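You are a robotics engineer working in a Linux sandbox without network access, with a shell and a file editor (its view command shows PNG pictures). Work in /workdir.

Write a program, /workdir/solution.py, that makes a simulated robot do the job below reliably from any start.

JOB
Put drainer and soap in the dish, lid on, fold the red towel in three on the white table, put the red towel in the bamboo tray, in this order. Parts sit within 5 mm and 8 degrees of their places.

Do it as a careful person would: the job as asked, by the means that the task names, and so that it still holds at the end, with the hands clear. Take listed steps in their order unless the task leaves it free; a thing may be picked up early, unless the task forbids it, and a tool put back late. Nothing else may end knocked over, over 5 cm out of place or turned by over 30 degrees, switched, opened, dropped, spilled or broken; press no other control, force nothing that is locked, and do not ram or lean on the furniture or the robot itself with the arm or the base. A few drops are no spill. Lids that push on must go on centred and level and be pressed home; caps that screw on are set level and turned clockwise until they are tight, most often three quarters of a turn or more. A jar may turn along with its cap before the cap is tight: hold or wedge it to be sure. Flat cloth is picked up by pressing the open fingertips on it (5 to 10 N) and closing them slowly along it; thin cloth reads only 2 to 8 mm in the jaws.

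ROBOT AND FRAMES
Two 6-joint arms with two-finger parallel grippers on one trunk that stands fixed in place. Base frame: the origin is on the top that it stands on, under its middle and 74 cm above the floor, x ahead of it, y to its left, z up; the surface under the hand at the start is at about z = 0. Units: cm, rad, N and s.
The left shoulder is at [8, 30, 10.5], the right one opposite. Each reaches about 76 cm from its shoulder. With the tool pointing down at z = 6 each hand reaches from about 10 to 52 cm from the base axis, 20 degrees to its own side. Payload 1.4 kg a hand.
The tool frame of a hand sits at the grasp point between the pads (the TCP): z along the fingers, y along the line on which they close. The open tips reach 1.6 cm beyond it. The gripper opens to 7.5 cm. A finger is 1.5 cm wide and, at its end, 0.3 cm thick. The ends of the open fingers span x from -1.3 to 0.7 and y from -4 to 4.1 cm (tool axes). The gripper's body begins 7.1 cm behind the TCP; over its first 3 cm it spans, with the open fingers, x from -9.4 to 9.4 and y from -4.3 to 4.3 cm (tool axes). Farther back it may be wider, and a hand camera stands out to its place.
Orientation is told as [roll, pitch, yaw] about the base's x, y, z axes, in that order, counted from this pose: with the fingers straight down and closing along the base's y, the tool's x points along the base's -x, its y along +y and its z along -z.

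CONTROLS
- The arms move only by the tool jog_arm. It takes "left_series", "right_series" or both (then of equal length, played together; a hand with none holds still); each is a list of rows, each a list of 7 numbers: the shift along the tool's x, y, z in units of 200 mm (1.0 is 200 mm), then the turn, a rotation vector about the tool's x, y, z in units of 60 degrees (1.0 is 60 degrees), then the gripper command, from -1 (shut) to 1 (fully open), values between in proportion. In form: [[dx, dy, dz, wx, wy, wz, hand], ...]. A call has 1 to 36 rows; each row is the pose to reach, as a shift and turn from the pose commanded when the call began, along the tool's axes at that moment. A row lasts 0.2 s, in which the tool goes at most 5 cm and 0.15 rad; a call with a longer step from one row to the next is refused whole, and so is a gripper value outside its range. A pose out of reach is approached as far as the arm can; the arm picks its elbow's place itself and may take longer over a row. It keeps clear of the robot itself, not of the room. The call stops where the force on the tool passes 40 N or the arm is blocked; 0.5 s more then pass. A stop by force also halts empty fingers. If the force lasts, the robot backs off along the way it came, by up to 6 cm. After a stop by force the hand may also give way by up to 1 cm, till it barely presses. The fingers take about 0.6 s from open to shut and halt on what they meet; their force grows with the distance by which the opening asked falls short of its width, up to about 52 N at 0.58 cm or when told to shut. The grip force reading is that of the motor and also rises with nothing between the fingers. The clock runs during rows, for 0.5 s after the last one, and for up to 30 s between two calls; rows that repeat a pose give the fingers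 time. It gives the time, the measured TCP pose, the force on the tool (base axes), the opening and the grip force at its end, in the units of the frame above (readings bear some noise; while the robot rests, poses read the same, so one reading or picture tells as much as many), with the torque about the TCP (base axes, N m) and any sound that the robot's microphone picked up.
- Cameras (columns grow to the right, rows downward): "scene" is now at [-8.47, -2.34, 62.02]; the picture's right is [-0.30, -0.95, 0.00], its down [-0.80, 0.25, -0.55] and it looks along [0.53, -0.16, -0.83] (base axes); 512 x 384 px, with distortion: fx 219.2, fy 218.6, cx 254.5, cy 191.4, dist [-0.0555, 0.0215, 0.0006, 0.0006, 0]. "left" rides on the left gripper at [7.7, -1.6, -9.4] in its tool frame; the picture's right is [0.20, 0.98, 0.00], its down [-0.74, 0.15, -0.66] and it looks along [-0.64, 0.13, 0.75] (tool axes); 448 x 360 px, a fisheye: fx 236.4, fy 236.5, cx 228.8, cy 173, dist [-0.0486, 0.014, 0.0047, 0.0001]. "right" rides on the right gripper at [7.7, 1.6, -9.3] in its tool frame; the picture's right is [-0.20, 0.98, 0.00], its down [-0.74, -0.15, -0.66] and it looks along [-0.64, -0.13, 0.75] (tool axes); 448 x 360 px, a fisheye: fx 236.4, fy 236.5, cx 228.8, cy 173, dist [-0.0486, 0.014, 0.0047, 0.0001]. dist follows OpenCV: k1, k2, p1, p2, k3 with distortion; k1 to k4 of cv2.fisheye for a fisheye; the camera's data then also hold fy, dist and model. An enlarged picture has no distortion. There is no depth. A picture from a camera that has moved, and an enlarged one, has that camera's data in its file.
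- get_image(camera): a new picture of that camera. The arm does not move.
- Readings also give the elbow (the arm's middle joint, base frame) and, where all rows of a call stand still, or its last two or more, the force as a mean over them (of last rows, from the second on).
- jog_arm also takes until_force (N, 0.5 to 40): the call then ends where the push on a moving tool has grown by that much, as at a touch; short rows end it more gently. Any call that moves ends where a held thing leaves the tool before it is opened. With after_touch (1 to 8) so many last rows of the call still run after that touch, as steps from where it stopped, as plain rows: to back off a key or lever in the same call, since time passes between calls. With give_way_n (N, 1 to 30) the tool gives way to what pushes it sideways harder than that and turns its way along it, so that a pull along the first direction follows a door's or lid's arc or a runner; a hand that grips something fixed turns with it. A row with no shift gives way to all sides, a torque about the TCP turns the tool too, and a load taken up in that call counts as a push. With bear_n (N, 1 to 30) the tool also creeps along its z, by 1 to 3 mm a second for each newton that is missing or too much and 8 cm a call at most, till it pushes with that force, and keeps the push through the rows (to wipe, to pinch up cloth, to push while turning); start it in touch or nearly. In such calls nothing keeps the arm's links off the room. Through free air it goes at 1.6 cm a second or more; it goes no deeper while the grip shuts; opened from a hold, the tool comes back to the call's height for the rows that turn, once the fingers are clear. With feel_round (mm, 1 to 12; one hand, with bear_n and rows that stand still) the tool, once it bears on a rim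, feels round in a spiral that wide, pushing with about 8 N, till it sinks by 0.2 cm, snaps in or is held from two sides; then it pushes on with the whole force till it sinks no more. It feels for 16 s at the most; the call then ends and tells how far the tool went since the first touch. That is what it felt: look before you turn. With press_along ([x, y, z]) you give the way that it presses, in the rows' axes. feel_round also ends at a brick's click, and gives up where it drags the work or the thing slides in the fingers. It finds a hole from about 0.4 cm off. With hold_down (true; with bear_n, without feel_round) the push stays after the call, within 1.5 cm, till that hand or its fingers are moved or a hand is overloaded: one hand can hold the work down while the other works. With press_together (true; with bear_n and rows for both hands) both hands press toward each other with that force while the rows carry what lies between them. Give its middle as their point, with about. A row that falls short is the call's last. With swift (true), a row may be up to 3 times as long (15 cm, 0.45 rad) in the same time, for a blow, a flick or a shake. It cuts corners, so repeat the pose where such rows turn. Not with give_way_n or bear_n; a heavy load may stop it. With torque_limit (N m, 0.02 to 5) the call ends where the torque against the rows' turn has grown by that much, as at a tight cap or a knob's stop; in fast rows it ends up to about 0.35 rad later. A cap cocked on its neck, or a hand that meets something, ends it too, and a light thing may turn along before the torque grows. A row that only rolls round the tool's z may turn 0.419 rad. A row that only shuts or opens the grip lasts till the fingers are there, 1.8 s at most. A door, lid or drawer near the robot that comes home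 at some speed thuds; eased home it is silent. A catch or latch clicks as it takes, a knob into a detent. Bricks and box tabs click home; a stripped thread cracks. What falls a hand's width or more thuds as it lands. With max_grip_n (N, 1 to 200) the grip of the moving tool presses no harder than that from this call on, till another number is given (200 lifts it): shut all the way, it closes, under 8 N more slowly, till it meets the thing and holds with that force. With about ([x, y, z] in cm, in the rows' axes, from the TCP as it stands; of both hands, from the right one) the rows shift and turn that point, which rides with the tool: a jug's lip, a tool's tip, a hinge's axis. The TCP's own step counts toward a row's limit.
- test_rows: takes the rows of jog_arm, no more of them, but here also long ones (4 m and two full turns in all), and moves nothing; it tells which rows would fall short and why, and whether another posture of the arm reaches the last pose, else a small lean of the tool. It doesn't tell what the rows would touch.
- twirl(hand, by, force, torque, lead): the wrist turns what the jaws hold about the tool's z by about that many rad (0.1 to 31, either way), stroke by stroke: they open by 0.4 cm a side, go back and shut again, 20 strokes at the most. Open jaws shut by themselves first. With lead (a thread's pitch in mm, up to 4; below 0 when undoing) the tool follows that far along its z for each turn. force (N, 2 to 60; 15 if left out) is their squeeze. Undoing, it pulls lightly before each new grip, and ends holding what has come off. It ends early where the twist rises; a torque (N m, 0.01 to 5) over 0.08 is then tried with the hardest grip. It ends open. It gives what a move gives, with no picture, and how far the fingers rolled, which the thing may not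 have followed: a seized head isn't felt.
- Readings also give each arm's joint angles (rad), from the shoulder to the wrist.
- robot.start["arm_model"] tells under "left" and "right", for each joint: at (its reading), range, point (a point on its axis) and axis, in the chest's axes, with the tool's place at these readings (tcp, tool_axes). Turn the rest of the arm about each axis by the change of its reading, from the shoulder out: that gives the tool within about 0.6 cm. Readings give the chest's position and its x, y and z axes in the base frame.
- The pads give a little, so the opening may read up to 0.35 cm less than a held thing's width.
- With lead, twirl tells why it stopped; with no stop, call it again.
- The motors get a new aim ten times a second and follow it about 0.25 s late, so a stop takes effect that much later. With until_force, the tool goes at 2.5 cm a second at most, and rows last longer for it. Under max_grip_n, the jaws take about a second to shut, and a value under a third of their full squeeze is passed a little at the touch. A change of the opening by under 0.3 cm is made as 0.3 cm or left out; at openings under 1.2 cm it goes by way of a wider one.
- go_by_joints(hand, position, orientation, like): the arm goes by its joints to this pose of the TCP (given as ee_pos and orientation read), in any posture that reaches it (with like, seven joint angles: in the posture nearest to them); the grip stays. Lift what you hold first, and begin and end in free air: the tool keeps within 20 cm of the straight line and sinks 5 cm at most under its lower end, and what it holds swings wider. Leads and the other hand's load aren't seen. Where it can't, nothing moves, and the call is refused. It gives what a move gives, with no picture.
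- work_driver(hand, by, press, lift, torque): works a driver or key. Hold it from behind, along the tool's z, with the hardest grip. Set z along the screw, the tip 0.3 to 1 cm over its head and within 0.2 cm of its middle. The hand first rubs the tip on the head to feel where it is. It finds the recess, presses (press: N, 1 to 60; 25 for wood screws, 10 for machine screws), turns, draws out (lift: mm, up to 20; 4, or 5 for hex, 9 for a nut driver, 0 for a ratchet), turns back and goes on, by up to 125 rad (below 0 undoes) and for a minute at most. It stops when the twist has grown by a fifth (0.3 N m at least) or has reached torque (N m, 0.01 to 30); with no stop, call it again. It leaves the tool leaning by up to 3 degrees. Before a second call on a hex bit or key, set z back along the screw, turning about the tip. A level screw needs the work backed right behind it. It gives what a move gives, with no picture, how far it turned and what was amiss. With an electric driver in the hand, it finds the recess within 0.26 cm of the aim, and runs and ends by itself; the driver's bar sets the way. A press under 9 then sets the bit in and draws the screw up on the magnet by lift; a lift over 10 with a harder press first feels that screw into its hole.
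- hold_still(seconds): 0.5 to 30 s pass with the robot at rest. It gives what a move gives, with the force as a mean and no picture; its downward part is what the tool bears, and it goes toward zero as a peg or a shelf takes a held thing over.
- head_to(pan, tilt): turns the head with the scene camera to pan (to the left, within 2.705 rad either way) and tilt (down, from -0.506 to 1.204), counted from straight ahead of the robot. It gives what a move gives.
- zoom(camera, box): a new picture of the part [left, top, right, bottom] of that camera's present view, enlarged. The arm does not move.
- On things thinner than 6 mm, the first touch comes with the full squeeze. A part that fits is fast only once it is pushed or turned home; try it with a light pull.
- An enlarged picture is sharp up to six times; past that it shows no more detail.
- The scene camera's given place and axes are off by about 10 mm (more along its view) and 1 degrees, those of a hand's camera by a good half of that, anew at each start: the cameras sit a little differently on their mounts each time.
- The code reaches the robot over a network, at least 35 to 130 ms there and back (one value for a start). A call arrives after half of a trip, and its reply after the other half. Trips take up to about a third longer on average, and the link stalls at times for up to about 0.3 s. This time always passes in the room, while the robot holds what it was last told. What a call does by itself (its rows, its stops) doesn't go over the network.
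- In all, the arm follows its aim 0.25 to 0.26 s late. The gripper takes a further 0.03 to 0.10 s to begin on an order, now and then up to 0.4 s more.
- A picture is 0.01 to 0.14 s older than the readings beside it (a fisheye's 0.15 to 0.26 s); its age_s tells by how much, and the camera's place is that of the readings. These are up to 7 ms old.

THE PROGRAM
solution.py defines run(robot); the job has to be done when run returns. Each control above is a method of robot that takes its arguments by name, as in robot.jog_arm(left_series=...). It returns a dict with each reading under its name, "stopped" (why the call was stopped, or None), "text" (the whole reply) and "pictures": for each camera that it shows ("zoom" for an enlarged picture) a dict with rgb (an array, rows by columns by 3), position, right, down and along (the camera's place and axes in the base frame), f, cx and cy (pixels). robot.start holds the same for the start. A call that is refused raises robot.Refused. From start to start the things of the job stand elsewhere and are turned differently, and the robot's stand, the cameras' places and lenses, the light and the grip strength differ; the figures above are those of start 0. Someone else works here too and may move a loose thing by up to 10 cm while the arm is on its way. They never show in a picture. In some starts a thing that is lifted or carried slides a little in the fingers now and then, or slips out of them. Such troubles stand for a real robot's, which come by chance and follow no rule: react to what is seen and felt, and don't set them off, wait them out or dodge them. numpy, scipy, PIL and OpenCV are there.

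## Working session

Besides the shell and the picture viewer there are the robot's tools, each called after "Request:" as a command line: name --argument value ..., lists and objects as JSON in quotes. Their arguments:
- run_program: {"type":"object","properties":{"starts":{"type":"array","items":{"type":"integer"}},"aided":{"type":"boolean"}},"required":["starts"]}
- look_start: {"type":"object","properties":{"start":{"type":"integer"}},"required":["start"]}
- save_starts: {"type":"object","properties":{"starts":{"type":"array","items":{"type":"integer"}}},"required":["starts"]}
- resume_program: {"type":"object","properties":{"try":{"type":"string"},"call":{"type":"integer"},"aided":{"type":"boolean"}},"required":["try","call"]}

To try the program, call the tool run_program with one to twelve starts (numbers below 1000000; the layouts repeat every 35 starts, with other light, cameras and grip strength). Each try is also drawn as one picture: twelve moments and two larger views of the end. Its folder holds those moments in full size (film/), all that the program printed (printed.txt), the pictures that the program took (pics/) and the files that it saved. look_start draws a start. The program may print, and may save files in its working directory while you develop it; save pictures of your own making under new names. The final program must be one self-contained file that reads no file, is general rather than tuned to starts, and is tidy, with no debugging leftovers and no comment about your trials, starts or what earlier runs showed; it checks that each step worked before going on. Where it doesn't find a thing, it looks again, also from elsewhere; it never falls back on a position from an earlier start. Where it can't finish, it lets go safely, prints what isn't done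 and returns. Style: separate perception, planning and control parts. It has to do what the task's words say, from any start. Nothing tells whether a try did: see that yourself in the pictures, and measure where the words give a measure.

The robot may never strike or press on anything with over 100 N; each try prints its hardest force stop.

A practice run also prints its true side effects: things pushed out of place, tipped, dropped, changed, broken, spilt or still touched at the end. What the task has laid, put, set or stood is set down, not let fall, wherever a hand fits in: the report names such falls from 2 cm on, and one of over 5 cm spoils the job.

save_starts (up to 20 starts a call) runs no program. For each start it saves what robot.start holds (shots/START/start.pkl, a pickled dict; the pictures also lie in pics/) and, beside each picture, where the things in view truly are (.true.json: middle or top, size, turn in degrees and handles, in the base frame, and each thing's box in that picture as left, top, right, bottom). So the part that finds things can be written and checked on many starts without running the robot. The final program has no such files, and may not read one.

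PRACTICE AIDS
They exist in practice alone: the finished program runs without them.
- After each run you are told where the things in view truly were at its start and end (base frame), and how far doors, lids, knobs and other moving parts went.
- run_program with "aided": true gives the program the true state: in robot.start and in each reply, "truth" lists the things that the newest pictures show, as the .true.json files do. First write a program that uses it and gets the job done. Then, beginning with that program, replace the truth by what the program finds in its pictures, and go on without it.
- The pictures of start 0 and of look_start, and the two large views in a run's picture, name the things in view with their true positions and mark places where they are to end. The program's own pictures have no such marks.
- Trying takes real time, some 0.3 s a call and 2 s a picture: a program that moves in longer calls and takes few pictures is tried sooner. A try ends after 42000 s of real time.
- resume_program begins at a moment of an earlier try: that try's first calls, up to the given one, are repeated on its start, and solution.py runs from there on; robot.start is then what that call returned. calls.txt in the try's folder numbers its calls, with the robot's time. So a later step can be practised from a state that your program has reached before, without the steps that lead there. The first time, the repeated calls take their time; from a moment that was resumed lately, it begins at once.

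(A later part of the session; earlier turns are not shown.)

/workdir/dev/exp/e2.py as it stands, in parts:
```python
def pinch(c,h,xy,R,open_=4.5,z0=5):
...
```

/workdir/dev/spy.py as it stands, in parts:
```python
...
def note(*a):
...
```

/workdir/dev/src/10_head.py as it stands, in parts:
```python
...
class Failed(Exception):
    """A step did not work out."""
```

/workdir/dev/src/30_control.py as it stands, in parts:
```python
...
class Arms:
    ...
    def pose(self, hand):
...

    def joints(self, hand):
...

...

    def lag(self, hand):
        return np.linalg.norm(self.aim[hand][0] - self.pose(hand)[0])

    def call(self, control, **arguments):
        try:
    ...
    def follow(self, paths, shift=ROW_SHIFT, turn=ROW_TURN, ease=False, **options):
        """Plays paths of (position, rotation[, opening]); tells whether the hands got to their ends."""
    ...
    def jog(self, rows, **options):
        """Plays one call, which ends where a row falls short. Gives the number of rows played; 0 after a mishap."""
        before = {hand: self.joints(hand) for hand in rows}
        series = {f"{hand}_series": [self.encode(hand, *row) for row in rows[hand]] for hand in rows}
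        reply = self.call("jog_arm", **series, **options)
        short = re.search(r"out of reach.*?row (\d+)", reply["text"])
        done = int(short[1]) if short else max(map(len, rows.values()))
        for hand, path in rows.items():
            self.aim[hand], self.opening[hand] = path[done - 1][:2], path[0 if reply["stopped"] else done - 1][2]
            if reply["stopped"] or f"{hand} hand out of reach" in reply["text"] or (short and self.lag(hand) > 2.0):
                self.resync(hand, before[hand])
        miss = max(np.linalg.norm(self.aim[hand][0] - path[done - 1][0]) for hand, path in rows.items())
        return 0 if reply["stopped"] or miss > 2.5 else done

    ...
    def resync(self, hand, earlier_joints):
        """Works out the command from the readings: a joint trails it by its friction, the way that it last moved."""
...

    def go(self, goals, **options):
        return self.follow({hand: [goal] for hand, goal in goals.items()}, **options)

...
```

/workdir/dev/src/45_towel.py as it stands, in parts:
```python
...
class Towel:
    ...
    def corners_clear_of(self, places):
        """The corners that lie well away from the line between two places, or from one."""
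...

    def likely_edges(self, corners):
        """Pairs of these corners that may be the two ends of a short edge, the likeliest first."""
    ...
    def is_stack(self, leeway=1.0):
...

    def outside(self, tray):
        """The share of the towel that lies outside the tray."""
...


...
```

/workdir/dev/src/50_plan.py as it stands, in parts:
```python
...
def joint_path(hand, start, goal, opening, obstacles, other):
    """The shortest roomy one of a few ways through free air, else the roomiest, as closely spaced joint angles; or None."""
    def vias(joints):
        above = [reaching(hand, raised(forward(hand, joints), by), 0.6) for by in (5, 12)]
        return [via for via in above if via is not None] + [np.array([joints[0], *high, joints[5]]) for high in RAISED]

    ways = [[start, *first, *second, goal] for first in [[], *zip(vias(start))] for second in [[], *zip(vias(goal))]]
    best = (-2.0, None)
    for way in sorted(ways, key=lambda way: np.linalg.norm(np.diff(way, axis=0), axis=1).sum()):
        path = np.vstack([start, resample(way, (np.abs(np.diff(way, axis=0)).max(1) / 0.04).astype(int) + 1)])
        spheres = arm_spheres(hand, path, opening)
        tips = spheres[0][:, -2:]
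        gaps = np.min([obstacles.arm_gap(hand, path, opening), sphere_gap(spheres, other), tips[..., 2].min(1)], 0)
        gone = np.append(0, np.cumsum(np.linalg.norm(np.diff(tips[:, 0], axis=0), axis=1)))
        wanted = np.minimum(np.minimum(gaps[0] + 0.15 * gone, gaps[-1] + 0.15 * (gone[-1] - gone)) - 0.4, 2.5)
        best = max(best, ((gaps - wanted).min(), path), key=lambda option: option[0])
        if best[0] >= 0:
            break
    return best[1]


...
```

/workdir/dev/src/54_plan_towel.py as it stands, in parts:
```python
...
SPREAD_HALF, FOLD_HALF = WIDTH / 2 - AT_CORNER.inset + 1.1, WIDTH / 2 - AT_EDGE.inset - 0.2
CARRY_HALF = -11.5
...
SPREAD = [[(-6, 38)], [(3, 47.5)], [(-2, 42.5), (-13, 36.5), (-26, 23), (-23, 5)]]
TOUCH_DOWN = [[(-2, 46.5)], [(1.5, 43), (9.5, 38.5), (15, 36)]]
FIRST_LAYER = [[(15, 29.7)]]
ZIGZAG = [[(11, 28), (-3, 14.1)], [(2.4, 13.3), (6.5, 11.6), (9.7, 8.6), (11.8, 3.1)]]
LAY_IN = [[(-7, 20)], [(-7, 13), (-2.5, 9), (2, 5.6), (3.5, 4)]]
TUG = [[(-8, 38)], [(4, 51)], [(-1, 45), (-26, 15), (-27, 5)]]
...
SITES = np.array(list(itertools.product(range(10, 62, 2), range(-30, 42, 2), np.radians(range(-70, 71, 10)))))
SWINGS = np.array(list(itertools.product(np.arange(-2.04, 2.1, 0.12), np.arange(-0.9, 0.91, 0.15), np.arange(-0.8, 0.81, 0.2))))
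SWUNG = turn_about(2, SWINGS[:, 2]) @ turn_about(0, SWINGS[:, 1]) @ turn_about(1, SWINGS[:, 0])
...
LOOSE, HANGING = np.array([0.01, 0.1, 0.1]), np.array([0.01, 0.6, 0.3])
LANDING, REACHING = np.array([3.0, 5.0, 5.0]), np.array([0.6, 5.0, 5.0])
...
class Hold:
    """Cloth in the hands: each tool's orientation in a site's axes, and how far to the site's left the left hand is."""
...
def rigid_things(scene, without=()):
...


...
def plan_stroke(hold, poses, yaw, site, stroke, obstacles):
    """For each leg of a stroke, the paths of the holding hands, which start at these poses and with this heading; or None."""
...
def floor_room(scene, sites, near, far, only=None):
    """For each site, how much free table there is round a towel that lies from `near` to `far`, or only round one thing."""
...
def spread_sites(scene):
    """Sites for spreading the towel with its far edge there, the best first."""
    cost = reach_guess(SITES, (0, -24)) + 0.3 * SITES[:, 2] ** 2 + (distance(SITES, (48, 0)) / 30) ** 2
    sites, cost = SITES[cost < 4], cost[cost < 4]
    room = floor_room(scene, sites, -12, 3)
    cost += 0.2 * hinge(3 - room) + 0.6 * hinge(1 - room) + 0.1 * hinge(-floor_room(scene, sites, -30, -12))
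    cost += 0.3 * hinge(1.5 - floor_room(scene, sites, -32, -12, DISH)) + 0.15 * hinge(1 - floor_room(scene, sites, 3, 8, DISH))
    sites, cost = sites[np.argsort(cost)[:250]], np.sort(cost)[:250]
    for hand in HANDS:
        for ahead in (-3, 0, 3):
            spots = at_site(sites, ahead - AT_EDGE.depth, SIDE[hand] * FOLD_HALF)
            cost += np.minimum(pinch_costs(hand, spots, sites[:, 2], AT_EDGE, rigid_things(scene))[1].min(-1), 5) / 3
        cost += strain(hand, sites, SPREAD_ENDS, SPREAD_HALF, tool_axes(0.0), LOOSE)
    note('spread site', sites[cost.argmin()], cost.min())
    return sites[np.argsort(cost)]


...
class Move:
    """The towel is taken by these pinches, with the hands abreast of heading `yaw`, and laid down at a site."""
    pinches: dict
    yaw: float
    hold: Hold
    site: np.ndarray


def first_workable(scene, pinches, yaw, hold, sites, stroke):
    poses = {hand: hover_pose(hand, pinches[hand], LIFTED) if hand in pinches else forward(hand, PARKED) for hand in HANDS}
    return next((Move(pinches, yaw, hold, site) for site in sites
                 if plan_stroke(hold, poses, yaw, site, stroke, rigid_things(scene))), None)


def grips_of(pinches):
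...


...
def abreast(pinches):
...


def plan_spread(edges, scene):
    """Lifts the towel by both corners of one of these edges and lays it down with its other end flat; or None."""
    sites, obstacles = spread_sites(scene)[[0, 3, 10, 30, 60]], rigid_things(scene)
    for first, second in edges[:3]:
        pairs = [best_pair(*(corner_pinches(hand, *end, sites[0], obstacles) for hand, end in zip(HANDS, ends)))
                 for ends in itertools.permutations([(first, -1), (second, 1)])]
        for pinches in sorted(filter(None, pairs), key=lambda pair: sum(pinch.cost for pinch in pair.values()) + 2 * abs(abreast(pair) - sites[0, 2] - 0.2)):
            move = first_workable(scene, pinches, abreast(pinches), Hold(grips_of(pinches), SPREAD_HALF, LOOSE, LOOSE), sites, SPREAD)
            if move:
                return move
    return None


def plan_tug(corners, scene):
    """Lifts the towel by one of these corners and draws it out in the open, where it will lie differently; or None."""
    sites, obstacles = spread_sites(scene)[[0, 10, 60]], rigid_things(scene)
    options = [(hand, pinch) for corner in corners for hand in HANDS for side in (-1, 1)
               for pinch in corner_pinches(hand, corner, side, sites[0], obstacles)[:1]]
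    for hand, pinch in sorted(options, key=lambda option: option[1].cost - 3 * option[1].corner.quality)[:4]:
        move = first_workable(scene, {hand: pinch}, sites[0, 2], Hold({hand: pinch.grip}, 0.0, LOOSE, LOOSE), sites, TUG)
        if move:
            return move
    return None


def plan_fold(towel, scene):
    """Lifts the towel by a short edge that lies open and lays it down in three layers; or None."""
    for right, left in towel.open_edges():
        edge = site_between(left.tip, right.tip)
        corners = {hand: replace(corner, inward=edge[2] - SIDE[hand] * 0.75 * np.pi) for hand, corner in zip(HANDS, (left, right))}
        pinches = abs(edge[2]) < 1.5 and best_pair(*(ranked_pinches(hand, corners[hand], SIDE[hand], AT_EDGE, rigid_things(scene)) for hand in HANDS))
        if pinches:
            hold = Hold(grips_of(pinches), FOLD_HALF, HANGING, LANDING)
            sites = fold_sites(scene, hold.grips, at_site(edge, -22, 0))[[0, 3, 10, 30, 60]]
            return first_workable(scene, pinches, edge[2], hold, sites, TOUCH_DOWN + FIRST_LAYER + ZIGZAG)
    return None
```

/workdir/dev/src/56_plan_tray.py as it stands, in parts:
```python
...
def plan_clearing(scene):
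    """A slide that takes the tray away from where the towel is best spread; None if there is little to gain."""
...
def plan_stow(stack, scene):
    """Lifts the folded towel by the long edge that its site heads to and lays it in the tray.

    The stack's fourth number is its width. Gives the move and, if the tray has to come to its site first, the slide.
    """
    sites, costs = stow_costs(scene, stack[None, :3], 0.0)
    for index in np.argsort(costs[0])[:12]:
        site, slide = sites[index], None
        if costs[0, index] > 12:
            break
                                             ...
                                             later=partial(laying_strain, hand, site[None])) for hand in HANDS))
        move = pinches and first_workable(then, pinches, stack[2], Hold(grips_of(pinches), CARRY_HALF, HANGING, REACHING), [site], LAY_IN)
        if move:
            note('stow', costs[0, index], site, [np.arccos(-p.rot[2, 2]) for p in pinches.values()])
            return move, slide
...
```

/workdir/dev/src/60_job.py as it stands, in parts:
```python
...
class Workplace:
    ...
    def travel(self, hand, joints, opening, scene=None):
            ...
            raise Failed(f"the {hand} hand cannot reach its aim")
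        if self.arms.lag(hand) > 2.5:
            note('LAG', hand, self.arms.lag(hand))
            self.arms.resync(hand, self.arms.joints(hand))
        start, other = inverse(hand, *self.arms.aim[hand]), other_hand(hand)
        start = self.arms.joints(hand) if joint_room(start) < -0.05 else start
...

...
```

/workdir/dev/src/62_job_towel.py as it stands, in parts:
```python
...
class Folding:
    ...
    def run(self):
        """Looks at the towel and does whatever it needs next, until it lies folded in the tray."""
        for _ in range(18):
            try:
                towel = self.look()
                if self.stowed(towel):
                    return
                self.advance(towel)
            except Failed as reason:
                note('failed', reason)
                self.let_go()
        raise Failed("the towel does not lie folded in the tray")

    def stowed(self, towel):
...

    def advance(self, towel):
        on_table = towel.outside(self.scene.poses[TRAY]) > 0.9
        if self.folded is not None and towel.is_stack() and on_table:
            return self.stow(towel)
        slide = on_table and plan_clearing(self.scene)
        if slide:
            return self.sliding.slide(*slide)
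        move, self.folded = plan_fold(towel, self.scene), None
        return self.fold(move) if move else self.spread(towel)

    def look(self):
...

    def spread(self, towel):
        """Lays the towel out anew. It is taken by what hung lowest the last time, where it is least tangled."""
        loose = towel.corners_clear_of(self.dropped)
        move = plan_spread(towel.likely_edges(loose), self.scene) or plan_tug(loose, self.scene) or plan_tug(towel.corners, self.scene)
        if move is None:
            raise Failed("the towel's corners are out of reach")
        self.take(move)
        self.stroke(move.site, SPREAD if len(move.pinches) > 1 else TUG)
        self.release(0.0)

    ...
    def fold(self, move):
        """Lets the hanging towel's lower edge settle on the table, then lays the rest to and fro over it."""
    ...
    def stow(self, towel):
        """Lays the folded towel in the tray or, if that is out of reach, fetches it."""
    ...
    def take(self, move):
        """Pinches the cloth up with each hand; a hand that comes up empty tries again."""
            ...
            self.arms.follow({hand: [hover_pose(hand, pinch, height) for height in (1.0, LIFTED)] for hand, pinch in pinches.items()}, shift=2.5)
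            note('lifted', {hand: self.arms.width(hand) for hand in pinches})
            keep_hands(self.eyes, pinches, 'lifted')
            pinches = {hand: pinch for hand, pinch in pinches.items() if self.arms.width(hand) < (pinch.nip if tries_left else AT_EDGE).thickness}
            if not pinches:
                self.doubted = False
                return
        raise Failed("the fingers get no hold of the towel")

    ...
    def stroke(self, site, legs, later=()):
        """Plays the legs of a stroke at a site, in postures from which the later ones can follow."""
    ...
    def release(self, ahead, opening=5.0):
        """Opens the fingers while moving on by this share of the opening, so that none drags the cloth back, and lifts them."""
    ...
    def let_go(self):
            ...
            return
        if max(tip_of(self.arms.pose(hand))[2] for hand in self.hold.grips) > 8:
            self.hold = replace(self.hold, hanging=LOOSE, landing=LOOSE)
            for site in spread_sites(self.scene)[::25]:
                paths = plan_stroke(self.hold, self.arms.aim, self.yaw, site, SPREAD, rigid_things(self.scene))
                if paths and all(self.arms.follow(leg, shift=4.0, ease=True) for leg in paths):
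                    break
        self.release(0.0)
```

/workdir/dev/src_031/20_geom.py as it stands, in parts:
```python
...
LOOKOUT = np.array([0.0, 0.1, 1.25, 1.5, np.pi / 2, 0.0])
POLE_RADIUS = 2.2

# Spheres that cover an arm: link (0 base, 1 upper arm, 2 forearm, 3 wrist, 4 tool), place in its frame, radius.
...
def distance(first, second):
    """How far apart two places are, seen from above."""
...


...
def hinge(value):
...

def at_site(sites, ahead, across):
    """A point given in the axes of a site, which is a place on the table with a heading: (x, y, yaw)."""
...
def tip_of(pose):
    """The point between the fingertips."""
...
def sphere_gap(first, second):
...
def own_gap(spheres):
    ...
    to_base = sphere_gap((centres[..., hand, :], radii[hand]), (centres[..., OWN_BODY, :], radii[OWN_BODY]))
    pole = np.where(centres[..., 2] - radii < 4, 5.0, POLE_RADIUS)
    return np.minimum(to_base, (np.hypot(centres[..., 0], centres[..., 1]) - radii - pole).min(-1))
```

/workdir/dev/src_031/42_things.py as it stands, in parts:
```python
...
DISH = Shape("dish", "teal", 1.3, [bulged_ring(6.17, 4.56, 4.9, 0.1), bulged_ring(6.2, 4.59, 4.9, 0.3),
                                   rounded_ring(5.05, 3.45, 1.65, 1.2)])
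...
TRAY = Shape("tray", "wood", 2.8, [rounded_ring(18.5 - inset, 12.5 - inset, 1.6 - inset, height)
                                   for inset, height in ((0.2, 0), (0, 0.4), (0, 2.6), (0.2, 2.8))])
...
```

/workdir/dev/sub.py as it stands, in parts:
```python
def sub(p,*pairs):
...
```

```bash
cd /workdir/dev && cp -r src src_033 && python3 - <<'E'
from sub import sub
sub('src/20_geom.py',("np.where(centres[..., 2] - radii < 4, 5.0, POLE_RADIUS)","np.where(centres[..., 2] - radii < FOOT_HEIGHT, FOOT_RADIUS, POLE_RADIUS)"),
    ("POLE_RADIUS = 2.2\n","POLE_RADIUS, FOOT_RADIUS, FOOT_HEIGHT = 2.2, 5.0, 6.5\n"))
sub('src/30_control.py',(""" in reply["text"] or (short and self.lag(hand) > 2.0):""",""" in reply["text"]:"""),
 ("""    def lag(self, hand):
        return np.linalg.norm(self.aim[hand][0] - self.pose(hand)[0])

""",""),
 ("""    def go(self, goals, **options):""",'''    def check_aim(self, hand):
        """A hand that rests in free air is where it was told to be."""
        if np.linalg.norm(self.aim[hand][0] - self.pose(hand)[0]) > 2.5:
            note('LAG', hand, self.aim[hand][0] - self.pose(hand)[0])
            self.resync(hand, self.joints(hand))

    def go(self, goals, **options):'''))
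sub('src/60_job.py',("""        if self.arms.lag(hand) > 2.5:
            note('LAG', hand, self.arms.lag(hand))
            self.arms.resync(hand, self.arms.joints(hand))
""","        self.arms.check_aim(hand)\n"))
sub('src/50_plan.py',("sphere_gap(spheres, other), tips","sphere_gap(spheres, other) - 2, tips"))
sub('src/54_plan_towel.py',
 ("cost += 0.3 * hinge(1.5 - floor_room(scene, sites, -32, -12, DISH)) + 0.15 * hinge(1 - floor_room(scene, sites, 3, 8, DISH))",
  "room = floor_room(scene, sites, -32, -12, DISH)\n    cost += 0.3 * hinge(1.5 - room) + hinge(-1 - room) + 0.15 * hinge(1 - floor_room(scene, sites, 3, 8, DISH))"),
 ('''def plan_spread(edges, scene):
    """Lifts the towel by both corners of one of these edges and lays it down with its other end flat; or None."""''',
  '''def plan_spreads(edges, scene):
    """Yields moves that lift the towel by both corners of one of these edges and lay it down with its other end flat."""'''),
 ("""        for pinches in sorted(filter(None, pairs), key=lambda pair: sum(pinch.cost for pinch in pair.values()) + 2 * abs(abreast(pair) - sites[0, 2] - 0.2)):
            move = first_workable(scene, pinches, abreast(pinches), Hold(grips_of(pinches), SPREAD_HALF, LOOSE, LOOSE), sites, SPREAD)
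            if move:
                return move
    return None
""","""        for pinches in sorted(filter(None, pairs), key=awkwardness):
            hold = Hold(grips_of(pinches), SPREAD_HALF, LOOSE, LOOSE)
            yield from first_workable(scene, pinches, abreast(pinches), hold, sites, SPREAD)
"""),
 ("""    sites, obstacles = spread_sites(scene)[[0, 3, 10, 30, 60]], rigid_things(scene)
""","""    def awkwardness(pair):
        return sum(pinch.cost for pinch in pair.values()) + 2 * abs(abreast(pair) - sites[0, 2] - 0.2)

    sites, obstacles = spread_sites(scene)[RANKS], rigid_things(scene)
"""),
 ('''def plan_tug(corners, scene):
    """Lifts the towel by one of these corners and draws it out in the open, where it will lie differently; or None."""
    sites, obstacles = spread_sites(scene)[[0, 10, 60]], rigid_things(scene)''',
  '''def plan_tugs(corners, scene):
    """Yields moves that lift the towel by one of these corners and draw it into the open, where it will lie differently."""
    sites, obstacles = spread_sites(scene)[RANKS[::2]], rigid_things(scene)'''),
 ("""        move = first_workable(scene, {hand: pinch}, sites[0, 2], Hold({hand: pinch.grip}, 0.0, LOOSE, LOOSE), sites, TUG)
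        if move:
            return move
    return None
""","""        yield from first_workable(scene, {hand: pinch}, sites[0, 2], Hold({hand: pinch.grip}, 0.0, LOOSE, LOOSE), sites, TUG)
"""),
 ('''def plan_fold(towel, scene):
    """Lifts the towel by a short edge that lies open and lays it down in three layers; or None."""''',
  '''def plan_folds(towel, scene):
    """Yields moves that lift the towel by a short edge that lies open and lay it down in three layers."""'''),
 ("""at_site(edge, -22, 0))[[0, 3, 10, 30, 60]]
            return first_workable(scene, pinches, edge[2], hold, sites, TOUCH_DOWN + FIRST_LAYER + ZIGZAG)
    return None
""","""at_site(edge, -22, 0))[RANKS]
            yield from first_workable(scene, pinches, edge[2], hold, sites, FOLD)
"""),
 ("LAY_IN = [[","FOLD = TOUCH_DOWN + FIRST_LAYER + ZIGZAG\nLAY_IN = [["),
 ("SWINGS = np.array(list(itertools.product(np.arange(-2.04","RANKS = [0, 3, 10, 30, 60]  # which of the sites, sorted by cost, are worked out in full\nSWINGS = np.array(list(itertools.product(np.arange(-2.04"),
 ('''with the hands abreast of heading `yaw`, and laid down at a site."""''','''with the hands abreast of heading `yaw`, and laid down at a site by a stroke."""'''),
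 ("""    hold: Hold
    site: np.ndarray
""","""    hold: Hold
    site: np.ndarray
    stroke: list
"""),
 ('''def first_workable(scene, pinches, yaw, hold, sites, stroke):
''','''def first_workable(scene, pinches, yaw, hold, sites, stroke):
    """Yields the move to the first of these sites that the arms can get to, if there is one."""
'''),
 ("""    return next((Move(pinches, yaw, hold, site) for site in sites
                 if plan_stroke(hold, poses, yaw, site, stroke, rigid_things(scene))), None)
""","""    for site in sites:
        if plan_stroke(hold, poses, yaw, site, stroke, rigid_things(scene)):
            yield Move(pinches, yaw, hold, site, stroke)
            return
"""))
sub('src/56_plan_tray.py',("""        move = pinches and first_workable(then, pinches, stack[2], Hold(grips_of(pinches), CARRY_HALF, HANGING, REACHING), [site], LAY_IN)
        if move:
""","""        if not pinches:
            continue
        for move in first_workable(then, pinches, stack[2], Hold(grips_of(pinches), CARRY_HALF, HANGING, REACHING), [site], LAY_IN):
"""))
sub('src/62_job_towel.py',
 ("""        for _ in range(18):
            try:
                towel = self.look()
                if self.stowed(towel):
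                    return
                self.advance(towel)
            except Failed as reason:
                note('failed', reason)
""","""        setbacks = 0
        for _ in range(20):
            try:
                towel = self.look()
                if self.stowed(towel):
                    return
                self.advance(towel, setbacks)
                setbacks = 0
            except Failed as reason:
                note('failed', reason)
                setbacks += 1
"""),
 ("""    def advance(self, towel):
        on_table = towel.outside(self.scene.poses[TRAY]) > 0.9
        if self.folded is not None and towel.is_stack() and on_table:
            return self.stow(towel)
        slide = on_table and plan_clearing(self.scene)
        if slide:
            return self.sliding.slide(*slide)
        move, self.folded = plan_fold(towel, self.scene), None
        return self.fold(move) if move else self.spread(towel)
""",'''    def advance(self, towel, setbacks):
        """Does the next step. After several setbacks in a row, it turns to other ways than the best one."""
        on_table = towel.outside(self.scene.poses[TRAY]) > 0.9
        if self.folded is not None and towel.is_stack() and on_table and setbacks < 5:
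            return self.stow(towel)
        slide = on_table and setbacks < 2 and plan_clearing(self.scene)
        if slide:
            return self.sliding.slide(*slide)
        moves, self.folded = list(itertools.islice(self.options(towel), max(setbacks, 1))), None
        if not moves:
            raise Failed("the towel's corners are out of reach")
        return self.fold(moves[-1]) if moves[-1].stroke is FOLD else self.spread(moves[-1])

    def options(self, towel):
        """Ways to go on, the best first. A towel that has been laid out before is least tangled where it hung lowest."""
        loose = towel.corners_clear_of(self.dropped)
        yield from plan_folds(towel, self.scene)
        yield from plan_spreads(towel.likely_edges(loose), self.scene)
        yield from plan_tugs(loose, self.scene)
        yield from plan_tugs(towel.corners, self.scene)
'''),
 ('''    def spread(self, towel):
        """Lays the towel out anew. It is taken by what hung lowest the last time, where it is least tangled."""
        loose = towel.corners_clear_of(self.dropped)
        move = plan_spread(towel.likely_edges(loose), self.scene) or plan_tug(loose, self.scene) or plan_tug(towel.corners, self.scene)
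        if move is None:
            raise Failed("the towel's corners are out of reach")
        self.take(move)
        self.stroke(move.site, SPREAD if len(move.pinches) > 1 else TUG)
''','''    def spread(self, move):
        self.take(move)
        self.stroke(move.site, move.stroke)
'''),
 ("""            note('lifted', {hand""","""            for hand in pinches:
                self.arms.check_aim(hand)
            note('lifted', {hand"""),
 ("""        if max(tip_of(self.arms.pose(hand))[2] for hand in self.hold.grips) > 8:
            self.hold = replace(self.hold, hanging=LOOSE, landing=LOOSE)
            for site in spread_sites(self.scene)[::25]:
                paths = plan_stroke(self.hold, self.arms.aim, self.yaw, site, SPREAD, rigid_things(self.scene))
                if paths and all(self.arms.follow(leg, shift=4.0, ease=True) for leg in paths):
                    break
        self.release(0.0)""","""        for rank in RANKS:
            tips = np.array([tip_of(self.arms.pose(hand)) for hand in self.hold.grips])
            if tips[:, 2].max() < 8:
                break
            slack = replace(self.hold, half=0.4 * np.sign(self.hold.half) * distance(tips[0], tips[-1]), hanging=LOOSE, landing=LOOSE)
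            site = spread_sites(self.scene)[rank]
            for leg in plan_stroke(slack, self.arms.aim, self.yaw, site, SPREAD, rigid_things(self.scene)) or ():
                self.yaw = site[2]
                if not self.arms.follow(leg, shift=4.0, ease=True):
                    break
        self.release(0.0)"""))
E
cat src/40_percep.py
```

```text
# ======================================================================================================================
# Perception: cameras and colours
# ======================================================================================================================

@dataclass
class View:
    """A picture with its camera.

    The columns of `axes` are the picture's right, its down and the line of sight; `hidden` marks the robot itself.
    """
    rgb: np.ndarray
    position: np.ndarray
    axes: np.ndarray
    matrix: np.ndarray
    distortion: np.ndarray
    fisheye: bool
    hidden: np.ndarray = False

    @classmethod
    def of(cls, picture):
        matrix = np.array([[picture["f"], 0, picture["cx"]], [0, picture.get("fy", picture["f"]), picture["cy"]],
                           [0, 0, 1.0]])
        axes = Rotation.from_matrix(np.array([picture["right"], picture["down"], picture["along"]]).T).as_matrix()
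        return cls(np.asarray(picture["rgb"]), np.array(picture["position"], float), axes, matrix,
                   np.array(picture.get("dist", np.zeros(5)), float), picture.get("model") == "fisheye")

    def moved(self, correction):
        """The same picture from a camera that is shifted and turned by six numbers in its own axes."""
        return replace(self, position=self.position + self.axes @ correction[:3],
                       axes=self.axes @ rotation_matrix(correction[3:]))

    def project(self, points):
        local = (np.asarray(points, float) - self.position) @ self.axes
        across = np.maximum(np.hypot(local[..., 0], local[..., 1]), 1e-9)
        if self.fisheye:
            angle = np.arctan2(across, local[..., 2])
            flat = local[..., :2] * (angle * np.polyval([*self.distortion[::-1], 1], angle ** 2) / across)[..., None]
        else:
            k1, k2, p1, p2, k3 = self.distortion
            x, y = np.moveaxis(local[..., :2] / np.maximum(local[..., 2:], 1e-3), -1, 0)
            r2 = x * x + y * y
            gain = np.polyval([k3, k2, k1, 1], np.minimum(r2, 3.0))
            flat = np.stack([x * gain + 2 * p1 * x * y + p2 * (r2 + 2 * x * x),
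                             y * gain + 2 * p2 * x * y + p1 * (r2 + 2 * y * y)], -1)
        return flat * self.matrix[[0, 1], [0, 1]] + self.matrix[:2, 2]

    def rays(self, pixels):
        pixels = np.asarray(pixels, float)
        flat = (pixels - self.matrix[:2, 2]) / self.matrix[[0, 1], [0, 1]]
        if self.fisheye:
            angle = radius = np.maximum(np.linalg.norm(flat, axis=-1, keepdims=True), 1e-9)
            for _ in range(6):
                angle = radius / np.polyval([*self.distortion[::-1], 1], angle ** 2)
            local = np.concatenate([flat / radius * np.sin(angle), np.cos(angle)], -1)
        else:
            if self.distortion.any():
                flat = cv2.undistortPoints(pixels.reshape(-1, 1, 2), self.matrix, self.distortion).reshape(flat.shape)
            local = unit(at_height(flat, 1.0))
        return local @ self.axes.T

    def on_plane(self, pixels, height):
        """Where the pixels' rays meet the level plane at this height."""
        rays = self.rays(pixels)
        return self.position + rays * ((height - self.position[2]) / np.minimum(rays[..., 2], -1e-3))[..., None]

    def sees(self, points, border=2):
        pixels = self.project(points)
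        ahead = (np.asarray(points, float) - self.position) @ self.axes[:, 2] > 0.5
        return ahead & np.all((pixels >= border) & (pixels < np.array(self.rgb.shape[1::-1]) - 1 - border), -1)


def sample(image, pixels):
    """Interpolated values of an image at an array of pixel places."""
    pixels = np.asarray(pixels, np.float32)
    grid = pixels.reshape(-1, pixels.shape[-2], 2) if pixels.ndim > 1 else pixels.reshape(1, 1, 2)
    values = cv2.remap(image, grid, None, cv2.INTER_LINEAR, borderMode=cv2.BORDER_REPLICATE)
    return values.reshape(pixels.shape[:-1] + image.shape[2:])


def scale_at(view, point):
    """Pixels to a centimetre."""
    return np.linalg.norm(view.project(point + 0.1 * view.axes[:, 0]) - view.project(point)) * 10


def hull_mask(view, groups, margin=0.0):
    """The pixels inside the convex hull of any of these groups of pixels, or within a margin of it."""
    mask = np.zeros(view.rgb.shape[:2], np.uint8)
    for pixels in groups:
        hull = cv2.convexHull(np.clip(np.round(pixels), -4000, 4000).astype(np.int32).reshape(-1, 2))
        cv2.fillPoly(mask, [hull], 1)
        cv2.polylines(mask, [hull], True, 1, 1 + int(2 * margin))
    return mask.astype(bool)


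# Each material's hue, how far that may stray (degrees), and its least saturation in the shade and in glare.
COLOURS = {"red": (6, 14, 0.38, 0.32), "wood": (35, 13, 0.29, 0.16), "teal": (160, 48, 0.12, 0.12),
           "purple": (276, 42, 0.12, 0.12), "leaf": (150, 40, 0.25, 0.25)}
FINGERTIP = np.array([0.48, 0.17, 1.6])
FINGER = np.array([[0.55, 0, 1.6], [0.55, 0.35, 1.6], [-0.6, 0, 1.6], [0.6, 0, -1], [-1.3, 0, -1], [0.5, 2.4, -5],
                   [0.5, 2.6, -7], [0.3, 0, -7], [-4, 0, -7], [-4, 2.6, -7], [-0.3, 1.3, -2]])
PLATE_HOLES = np.array([[4, 21, 0.1], [8, 21, 0.1], [4, 25, 0.1], [8, 25, 0.1], [4, 35, 0.1], [4, 39, 0.1]])


def white_point(rgb):
    """The colour of the bright, nearly grey surfaces in a picture, with a mean of one."""
    pixels = rgb[::3, ::3].reshape(-1, 3).astype(np.float32)
    high, low = pixels.max(1), pixels.min(1)
    pixels = pixels[(high < 250) & (low > 0.55 * high) & (low > 40)]
    if len(pixels) < 200:
        return None
    pixels = pixels[pixels.sum(1) >= np.percentile(pixels.sum(1), 60)]
    return np.median(pixels / pixels.mean(1, keepdims=True), 0)


def balanced(rgb, white):
    """The picture as floats without its colour cast; burnt-out pixels stay white."""
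    rgb = rgb.astype(np.float32)
    burnt = np.clip((rgb.max(-1, keepdims=True) - 240) / 15, 0, 1) * (rgb.min(-1, keepdims=True) > 190)
    return (rgb / white * (1 - burnt) + rgb.max(-1, keepdims=True) * burnt).astype(np.float32) / 255


def colour_strength(rgb, material):
    """How much each pixel looks like the material, from 0 to 1."""
    hue, spread, *saturations = COLOURS[material]
    hsv = cv2.cvtColor(cv2.GaussianBlur(rgb, (0, 0), 0.8), cv2.COLOR_RGB2HSV)
    saturation = np.interp(hsv[..., 2], (0.55, 0.85), saturations).astype(np.float32)
    by_hue = 0.5 + (spread - np.abs(wrap(hsv[..., 0] - hue, 360))) / (0.6 * spread)
    by_saturation = 0.5 + (hsv[..., 1] - saturation) / np.minimum(1.2 * saturation, 0.2)
    by_chroma = hsv[..., 1] * hsv[..., 2] / 0.045 - 0.5
    return np.clip(np.minimum(np.minimum(by_hue, by_saturation), by_chroma), 0, 1)


def colour_mask(rgb, material):
    return colour_strength(rgb, material) > 0.5


def fingertips(pose, opening):
    """The two corners of the fingers that stand out farthest in the hand's own picture."""
    return pose[0] + (FINGERTIP + [0, opening / 2, 0]) * [[1, -1, 1], [1, 1, 1]] @ pose[1].T


def find_fingertip(brightness, guess):
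    """The apex of the dark finger that reaches up to about this pixel, or None where the contrast is poor."""
    zoom, (left, top) = 4, np.round(guess).astype(int) - (28, 24)
    window = cv2.resize(brightness[top:top + 64, left:left + 56], None, fx=zoom, fy=zoom, interpolation=cv2.INTER_CUBIC)
    dark, bright = np.percentile(window, 6), np.percentile(window[:40 * zoom], 30)
    if bright < 1.7 * dark + 0.06:
        return None
    labels, _ = ndimage.label(window < (1.2 * dark + 0.8 * bright) / 2)
    at_foot = np.bincount(labels[-1], minlength=2)[1:]
    rows, columns = np.nonzero(labels == at_foot.argmax() + 1)
    if not at_foot.any() or rows.min() == 0:
        return None
    apex = rows < rows.min() + 2 * zoom
    return (np.array([columns[apex].mean(), rows.min()]) + 0.5) / zoom - 0.5 + (left, top)


def mount_correction(view, tips, brightness):
    """The shift of a hand's camera that puts the fingertips where its picture shows them, or None."""
    found = [find_fingertip(brightness, pixel) for pixel in view.project(tips)]
    if any(pixel is None for pixel in found):
        return None
    spread = np.array([0.3, 0.3, 0.75, 0.008, 0.008, 0.008])
    fit = least_squares(lambda x: np.append((view.moved(x * spread).project(tips) - found).ravel() / 0.5, x), np.zeros(6))
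    return fit.x * spread if fit.cost < 14 else None


def find_holes(view, holes):
    """Pairs of a base plate's hole and the pixel at which a close-up shows it."""
    brightness = cv2.GaussianBlur(view.rgb.max(-1), (0, 0), 1.0)
    size = np.linalg.norm(view.project(holes[0] + [0, 0.55, 0]) - view.project(holes[0]))
    plate = cv2.morphologyEx(brightness, cv2.MORPH_OPEN, np.ones((int(2 * size), int(2 * size))))
    table = np.percentile(brightness, 80)
    labels, count = ndimage.label((brightness - plate > 0.35 * (table - plate)) & (plate < 0.62 * table))
    spots = []
    for index, box in enumerate(ndimage.find_objects(labels), 1):
        rows, columns = np.nonzero(labels[box] == index)
        extent = np.array([np.ptp(columns), np.ptp(rows)]) + 1
        if extent.min() > 0.7 * size and extent.max() < 1.5 * size and len(rows) > 0.65 * extent.prod():
            spots.append((columns.mean() + box[1].start, rows.mean() + box[0].start))
    if not spots:
        return []
    offsets = np.array(spots)[None] - view.project(holes)[:, None]
    misses = np.linalg.norm(offsets[None] - offsets.reshape(-1, 1, 1, 2), axis=-1)
    votes = (misses.min(2) < 1.2 * size).sum(1) - np.linalg.norm(offsets.reshape(-1, 2), axis=1) / (7 * size)
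    misses = misses[votes.argmax()]
    return [(hole, spots[row.argmin()]) for hole, row in zip(holes, misses) if row.min() < 1.2 * size]


def scene_correction(whole, close_ups):
    """The shift of the scene camera that puts the holes of the base plates where the close-ups show them, or None."""
    holes, pixels = [], []
    for hand, view in close_ups.items():
        found = find_holes(view, PLATE_HOLES * [1, SIDE[hand], 1])
        if len(found) < 3:
            return None
        holes += [hole for hole, _ in found]
        pixels += [whole.project(view.on_plane(pixel, 0.0)) for _, pixel in found]
    spread = np.array([0.6, 0.6, 0.9, 0.011, 0.011, 0.011])
    holes, pixels = np.array(holes), np.array(pixels)
    while len(holes) >= 6:
        fit = least_squares(lambda x: np.append((whole.moved(x * spread).project(holes) - pixels).ravel() / 0.08, x),
                            np.zeros(6))
        misses = np.linalg.norm(fit.fun[:-6].reshape(-1, 2), axis=1)
        if misses.max() < 4:
            return fit.x * spread
        holes, pixels = np.delete(holes, misses.argmax(), 0), np.delete(pixels, misses.argmax(), 0)
    return None


def robot_mask(view, camera, arms):
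    """The part of a picture that the robot hides."""
    if camera in HANDS:
        fingers = [placed((FINGER + [0, arms.width(camera) / 2, 0]) * [1, side, 1], arms.pose(camera)) for side in (-1, 1)]
        unlit = ndimage.binary_opening(view.rgb.max(-1) < 0.1, iterations=4)
        return hull_mask(view, [view.project(finger) for finger in fingers], 3) | ndimage.binary_dilation(unlit, iterations=4)
    groups = []
    for hand in HANDS:
        for centre, radius in list(zip(*arm_spheres(hand, arms.joints(hand), arms.width(hand))))[5:]:
            ray = unit(centre - view.position)
            if ray @ view.axes[:, 2] > 0.5:
                across = unit(np.cross(ray, view.axes[:, 1]))
                ring = direction(np.arange(0, 6.2, 0.52)) @ np.stack([across, np.cross(ray, across)])
                groups.append(view.project(centre + radius * ring))
    return hull_mask(view, groups)


class Eyes:
    """Takes pictures, and gives them free of colour cast and with the cameras' places corrected."""

    def __init__(self, arms):
        self.arms = arms
        self.white = {camera: np.ones(3) for camera in ("scene", *HANDS)}
        self.correction = {camera: np.zeros(6) for camera in self.white}
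        self.mounts = {hand: [] for hand in HANDS}
        for camera, picture in arms.reading.get("pictures", {}).items():
            self.develop(camera, picture)

    def develop(self, camera, picture):
        view = View.of(picture)
        white = white_point(view.rgb)
        if white is not None:
            self.white[camera] = white
        view.rgb = balanced(view.rgb, self.white[camera])
        if camera in HANDS and self.arms.opening[camera] == OPEN and len(self.mounts[camera]) < 5:
            tips = fingertips(self.arms.pose(camera), self.arms.width(camera))
            mount = mount_correction(view, tips, view.rgb.max(-1))
            if mount is not None:
                self.mounts[camera].append(mount)
                self.correction[camera] = np.median(self.mounts[camera], 0)
        return self.corrected(camera, view)

    def corrected(self, camera, view):
        view = view.moved(self.correction[camera])
        return replace(view, hidden=robot_mask(view, camera, self.arms))

    def look(self, camera):
        return self.develop(camera, self.arms.call("get_image", camera=camera)["pictures"][camera])

    def enlarge(self, camera, whole, points):
        """A close-up that holds these points; `whole` is a picture of that camera from where it is now."""
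        pixels = whole.project(np.reshape(points, (-1, 3)))
        frame = np.array(whole.rgb.shape[1::-1], float)
        size = frame * np.clip((np.ptp(pixels, axis=0) / frame).max(), 1 / 6, 0.98)
        corner = np.clip((pixels.min(0) + pixels.max(0) - size) / 2, 0, frame - size - 0.01)
        reply = self.arms.call("zoom", camera=camera, box=[float(value) for value in (*corner, *(corner + size))])
        view = View.of(reply["pictures"]["zoom"])
        view.rgb = balanced(view.rgb, self.white[camera])
        return self.corrected(camera, view)

    def calibrate_scene(self):
        """Corrects the scene camera's place by the base plates, which have to be in view."""
        self.correction["scene"] = np.zeros(6)
        whole = self.look("scene")
        plates = {hand: self.enlarge("scene", whole, arm_base(hand) + [[-6, -13, 0], [6, 13, 0]]) for hand in HANDS}
        correction = scene_correction(whole, plates)
        if correction is not None:
            self.correction["scene"] = correction
        return correction is not None
```

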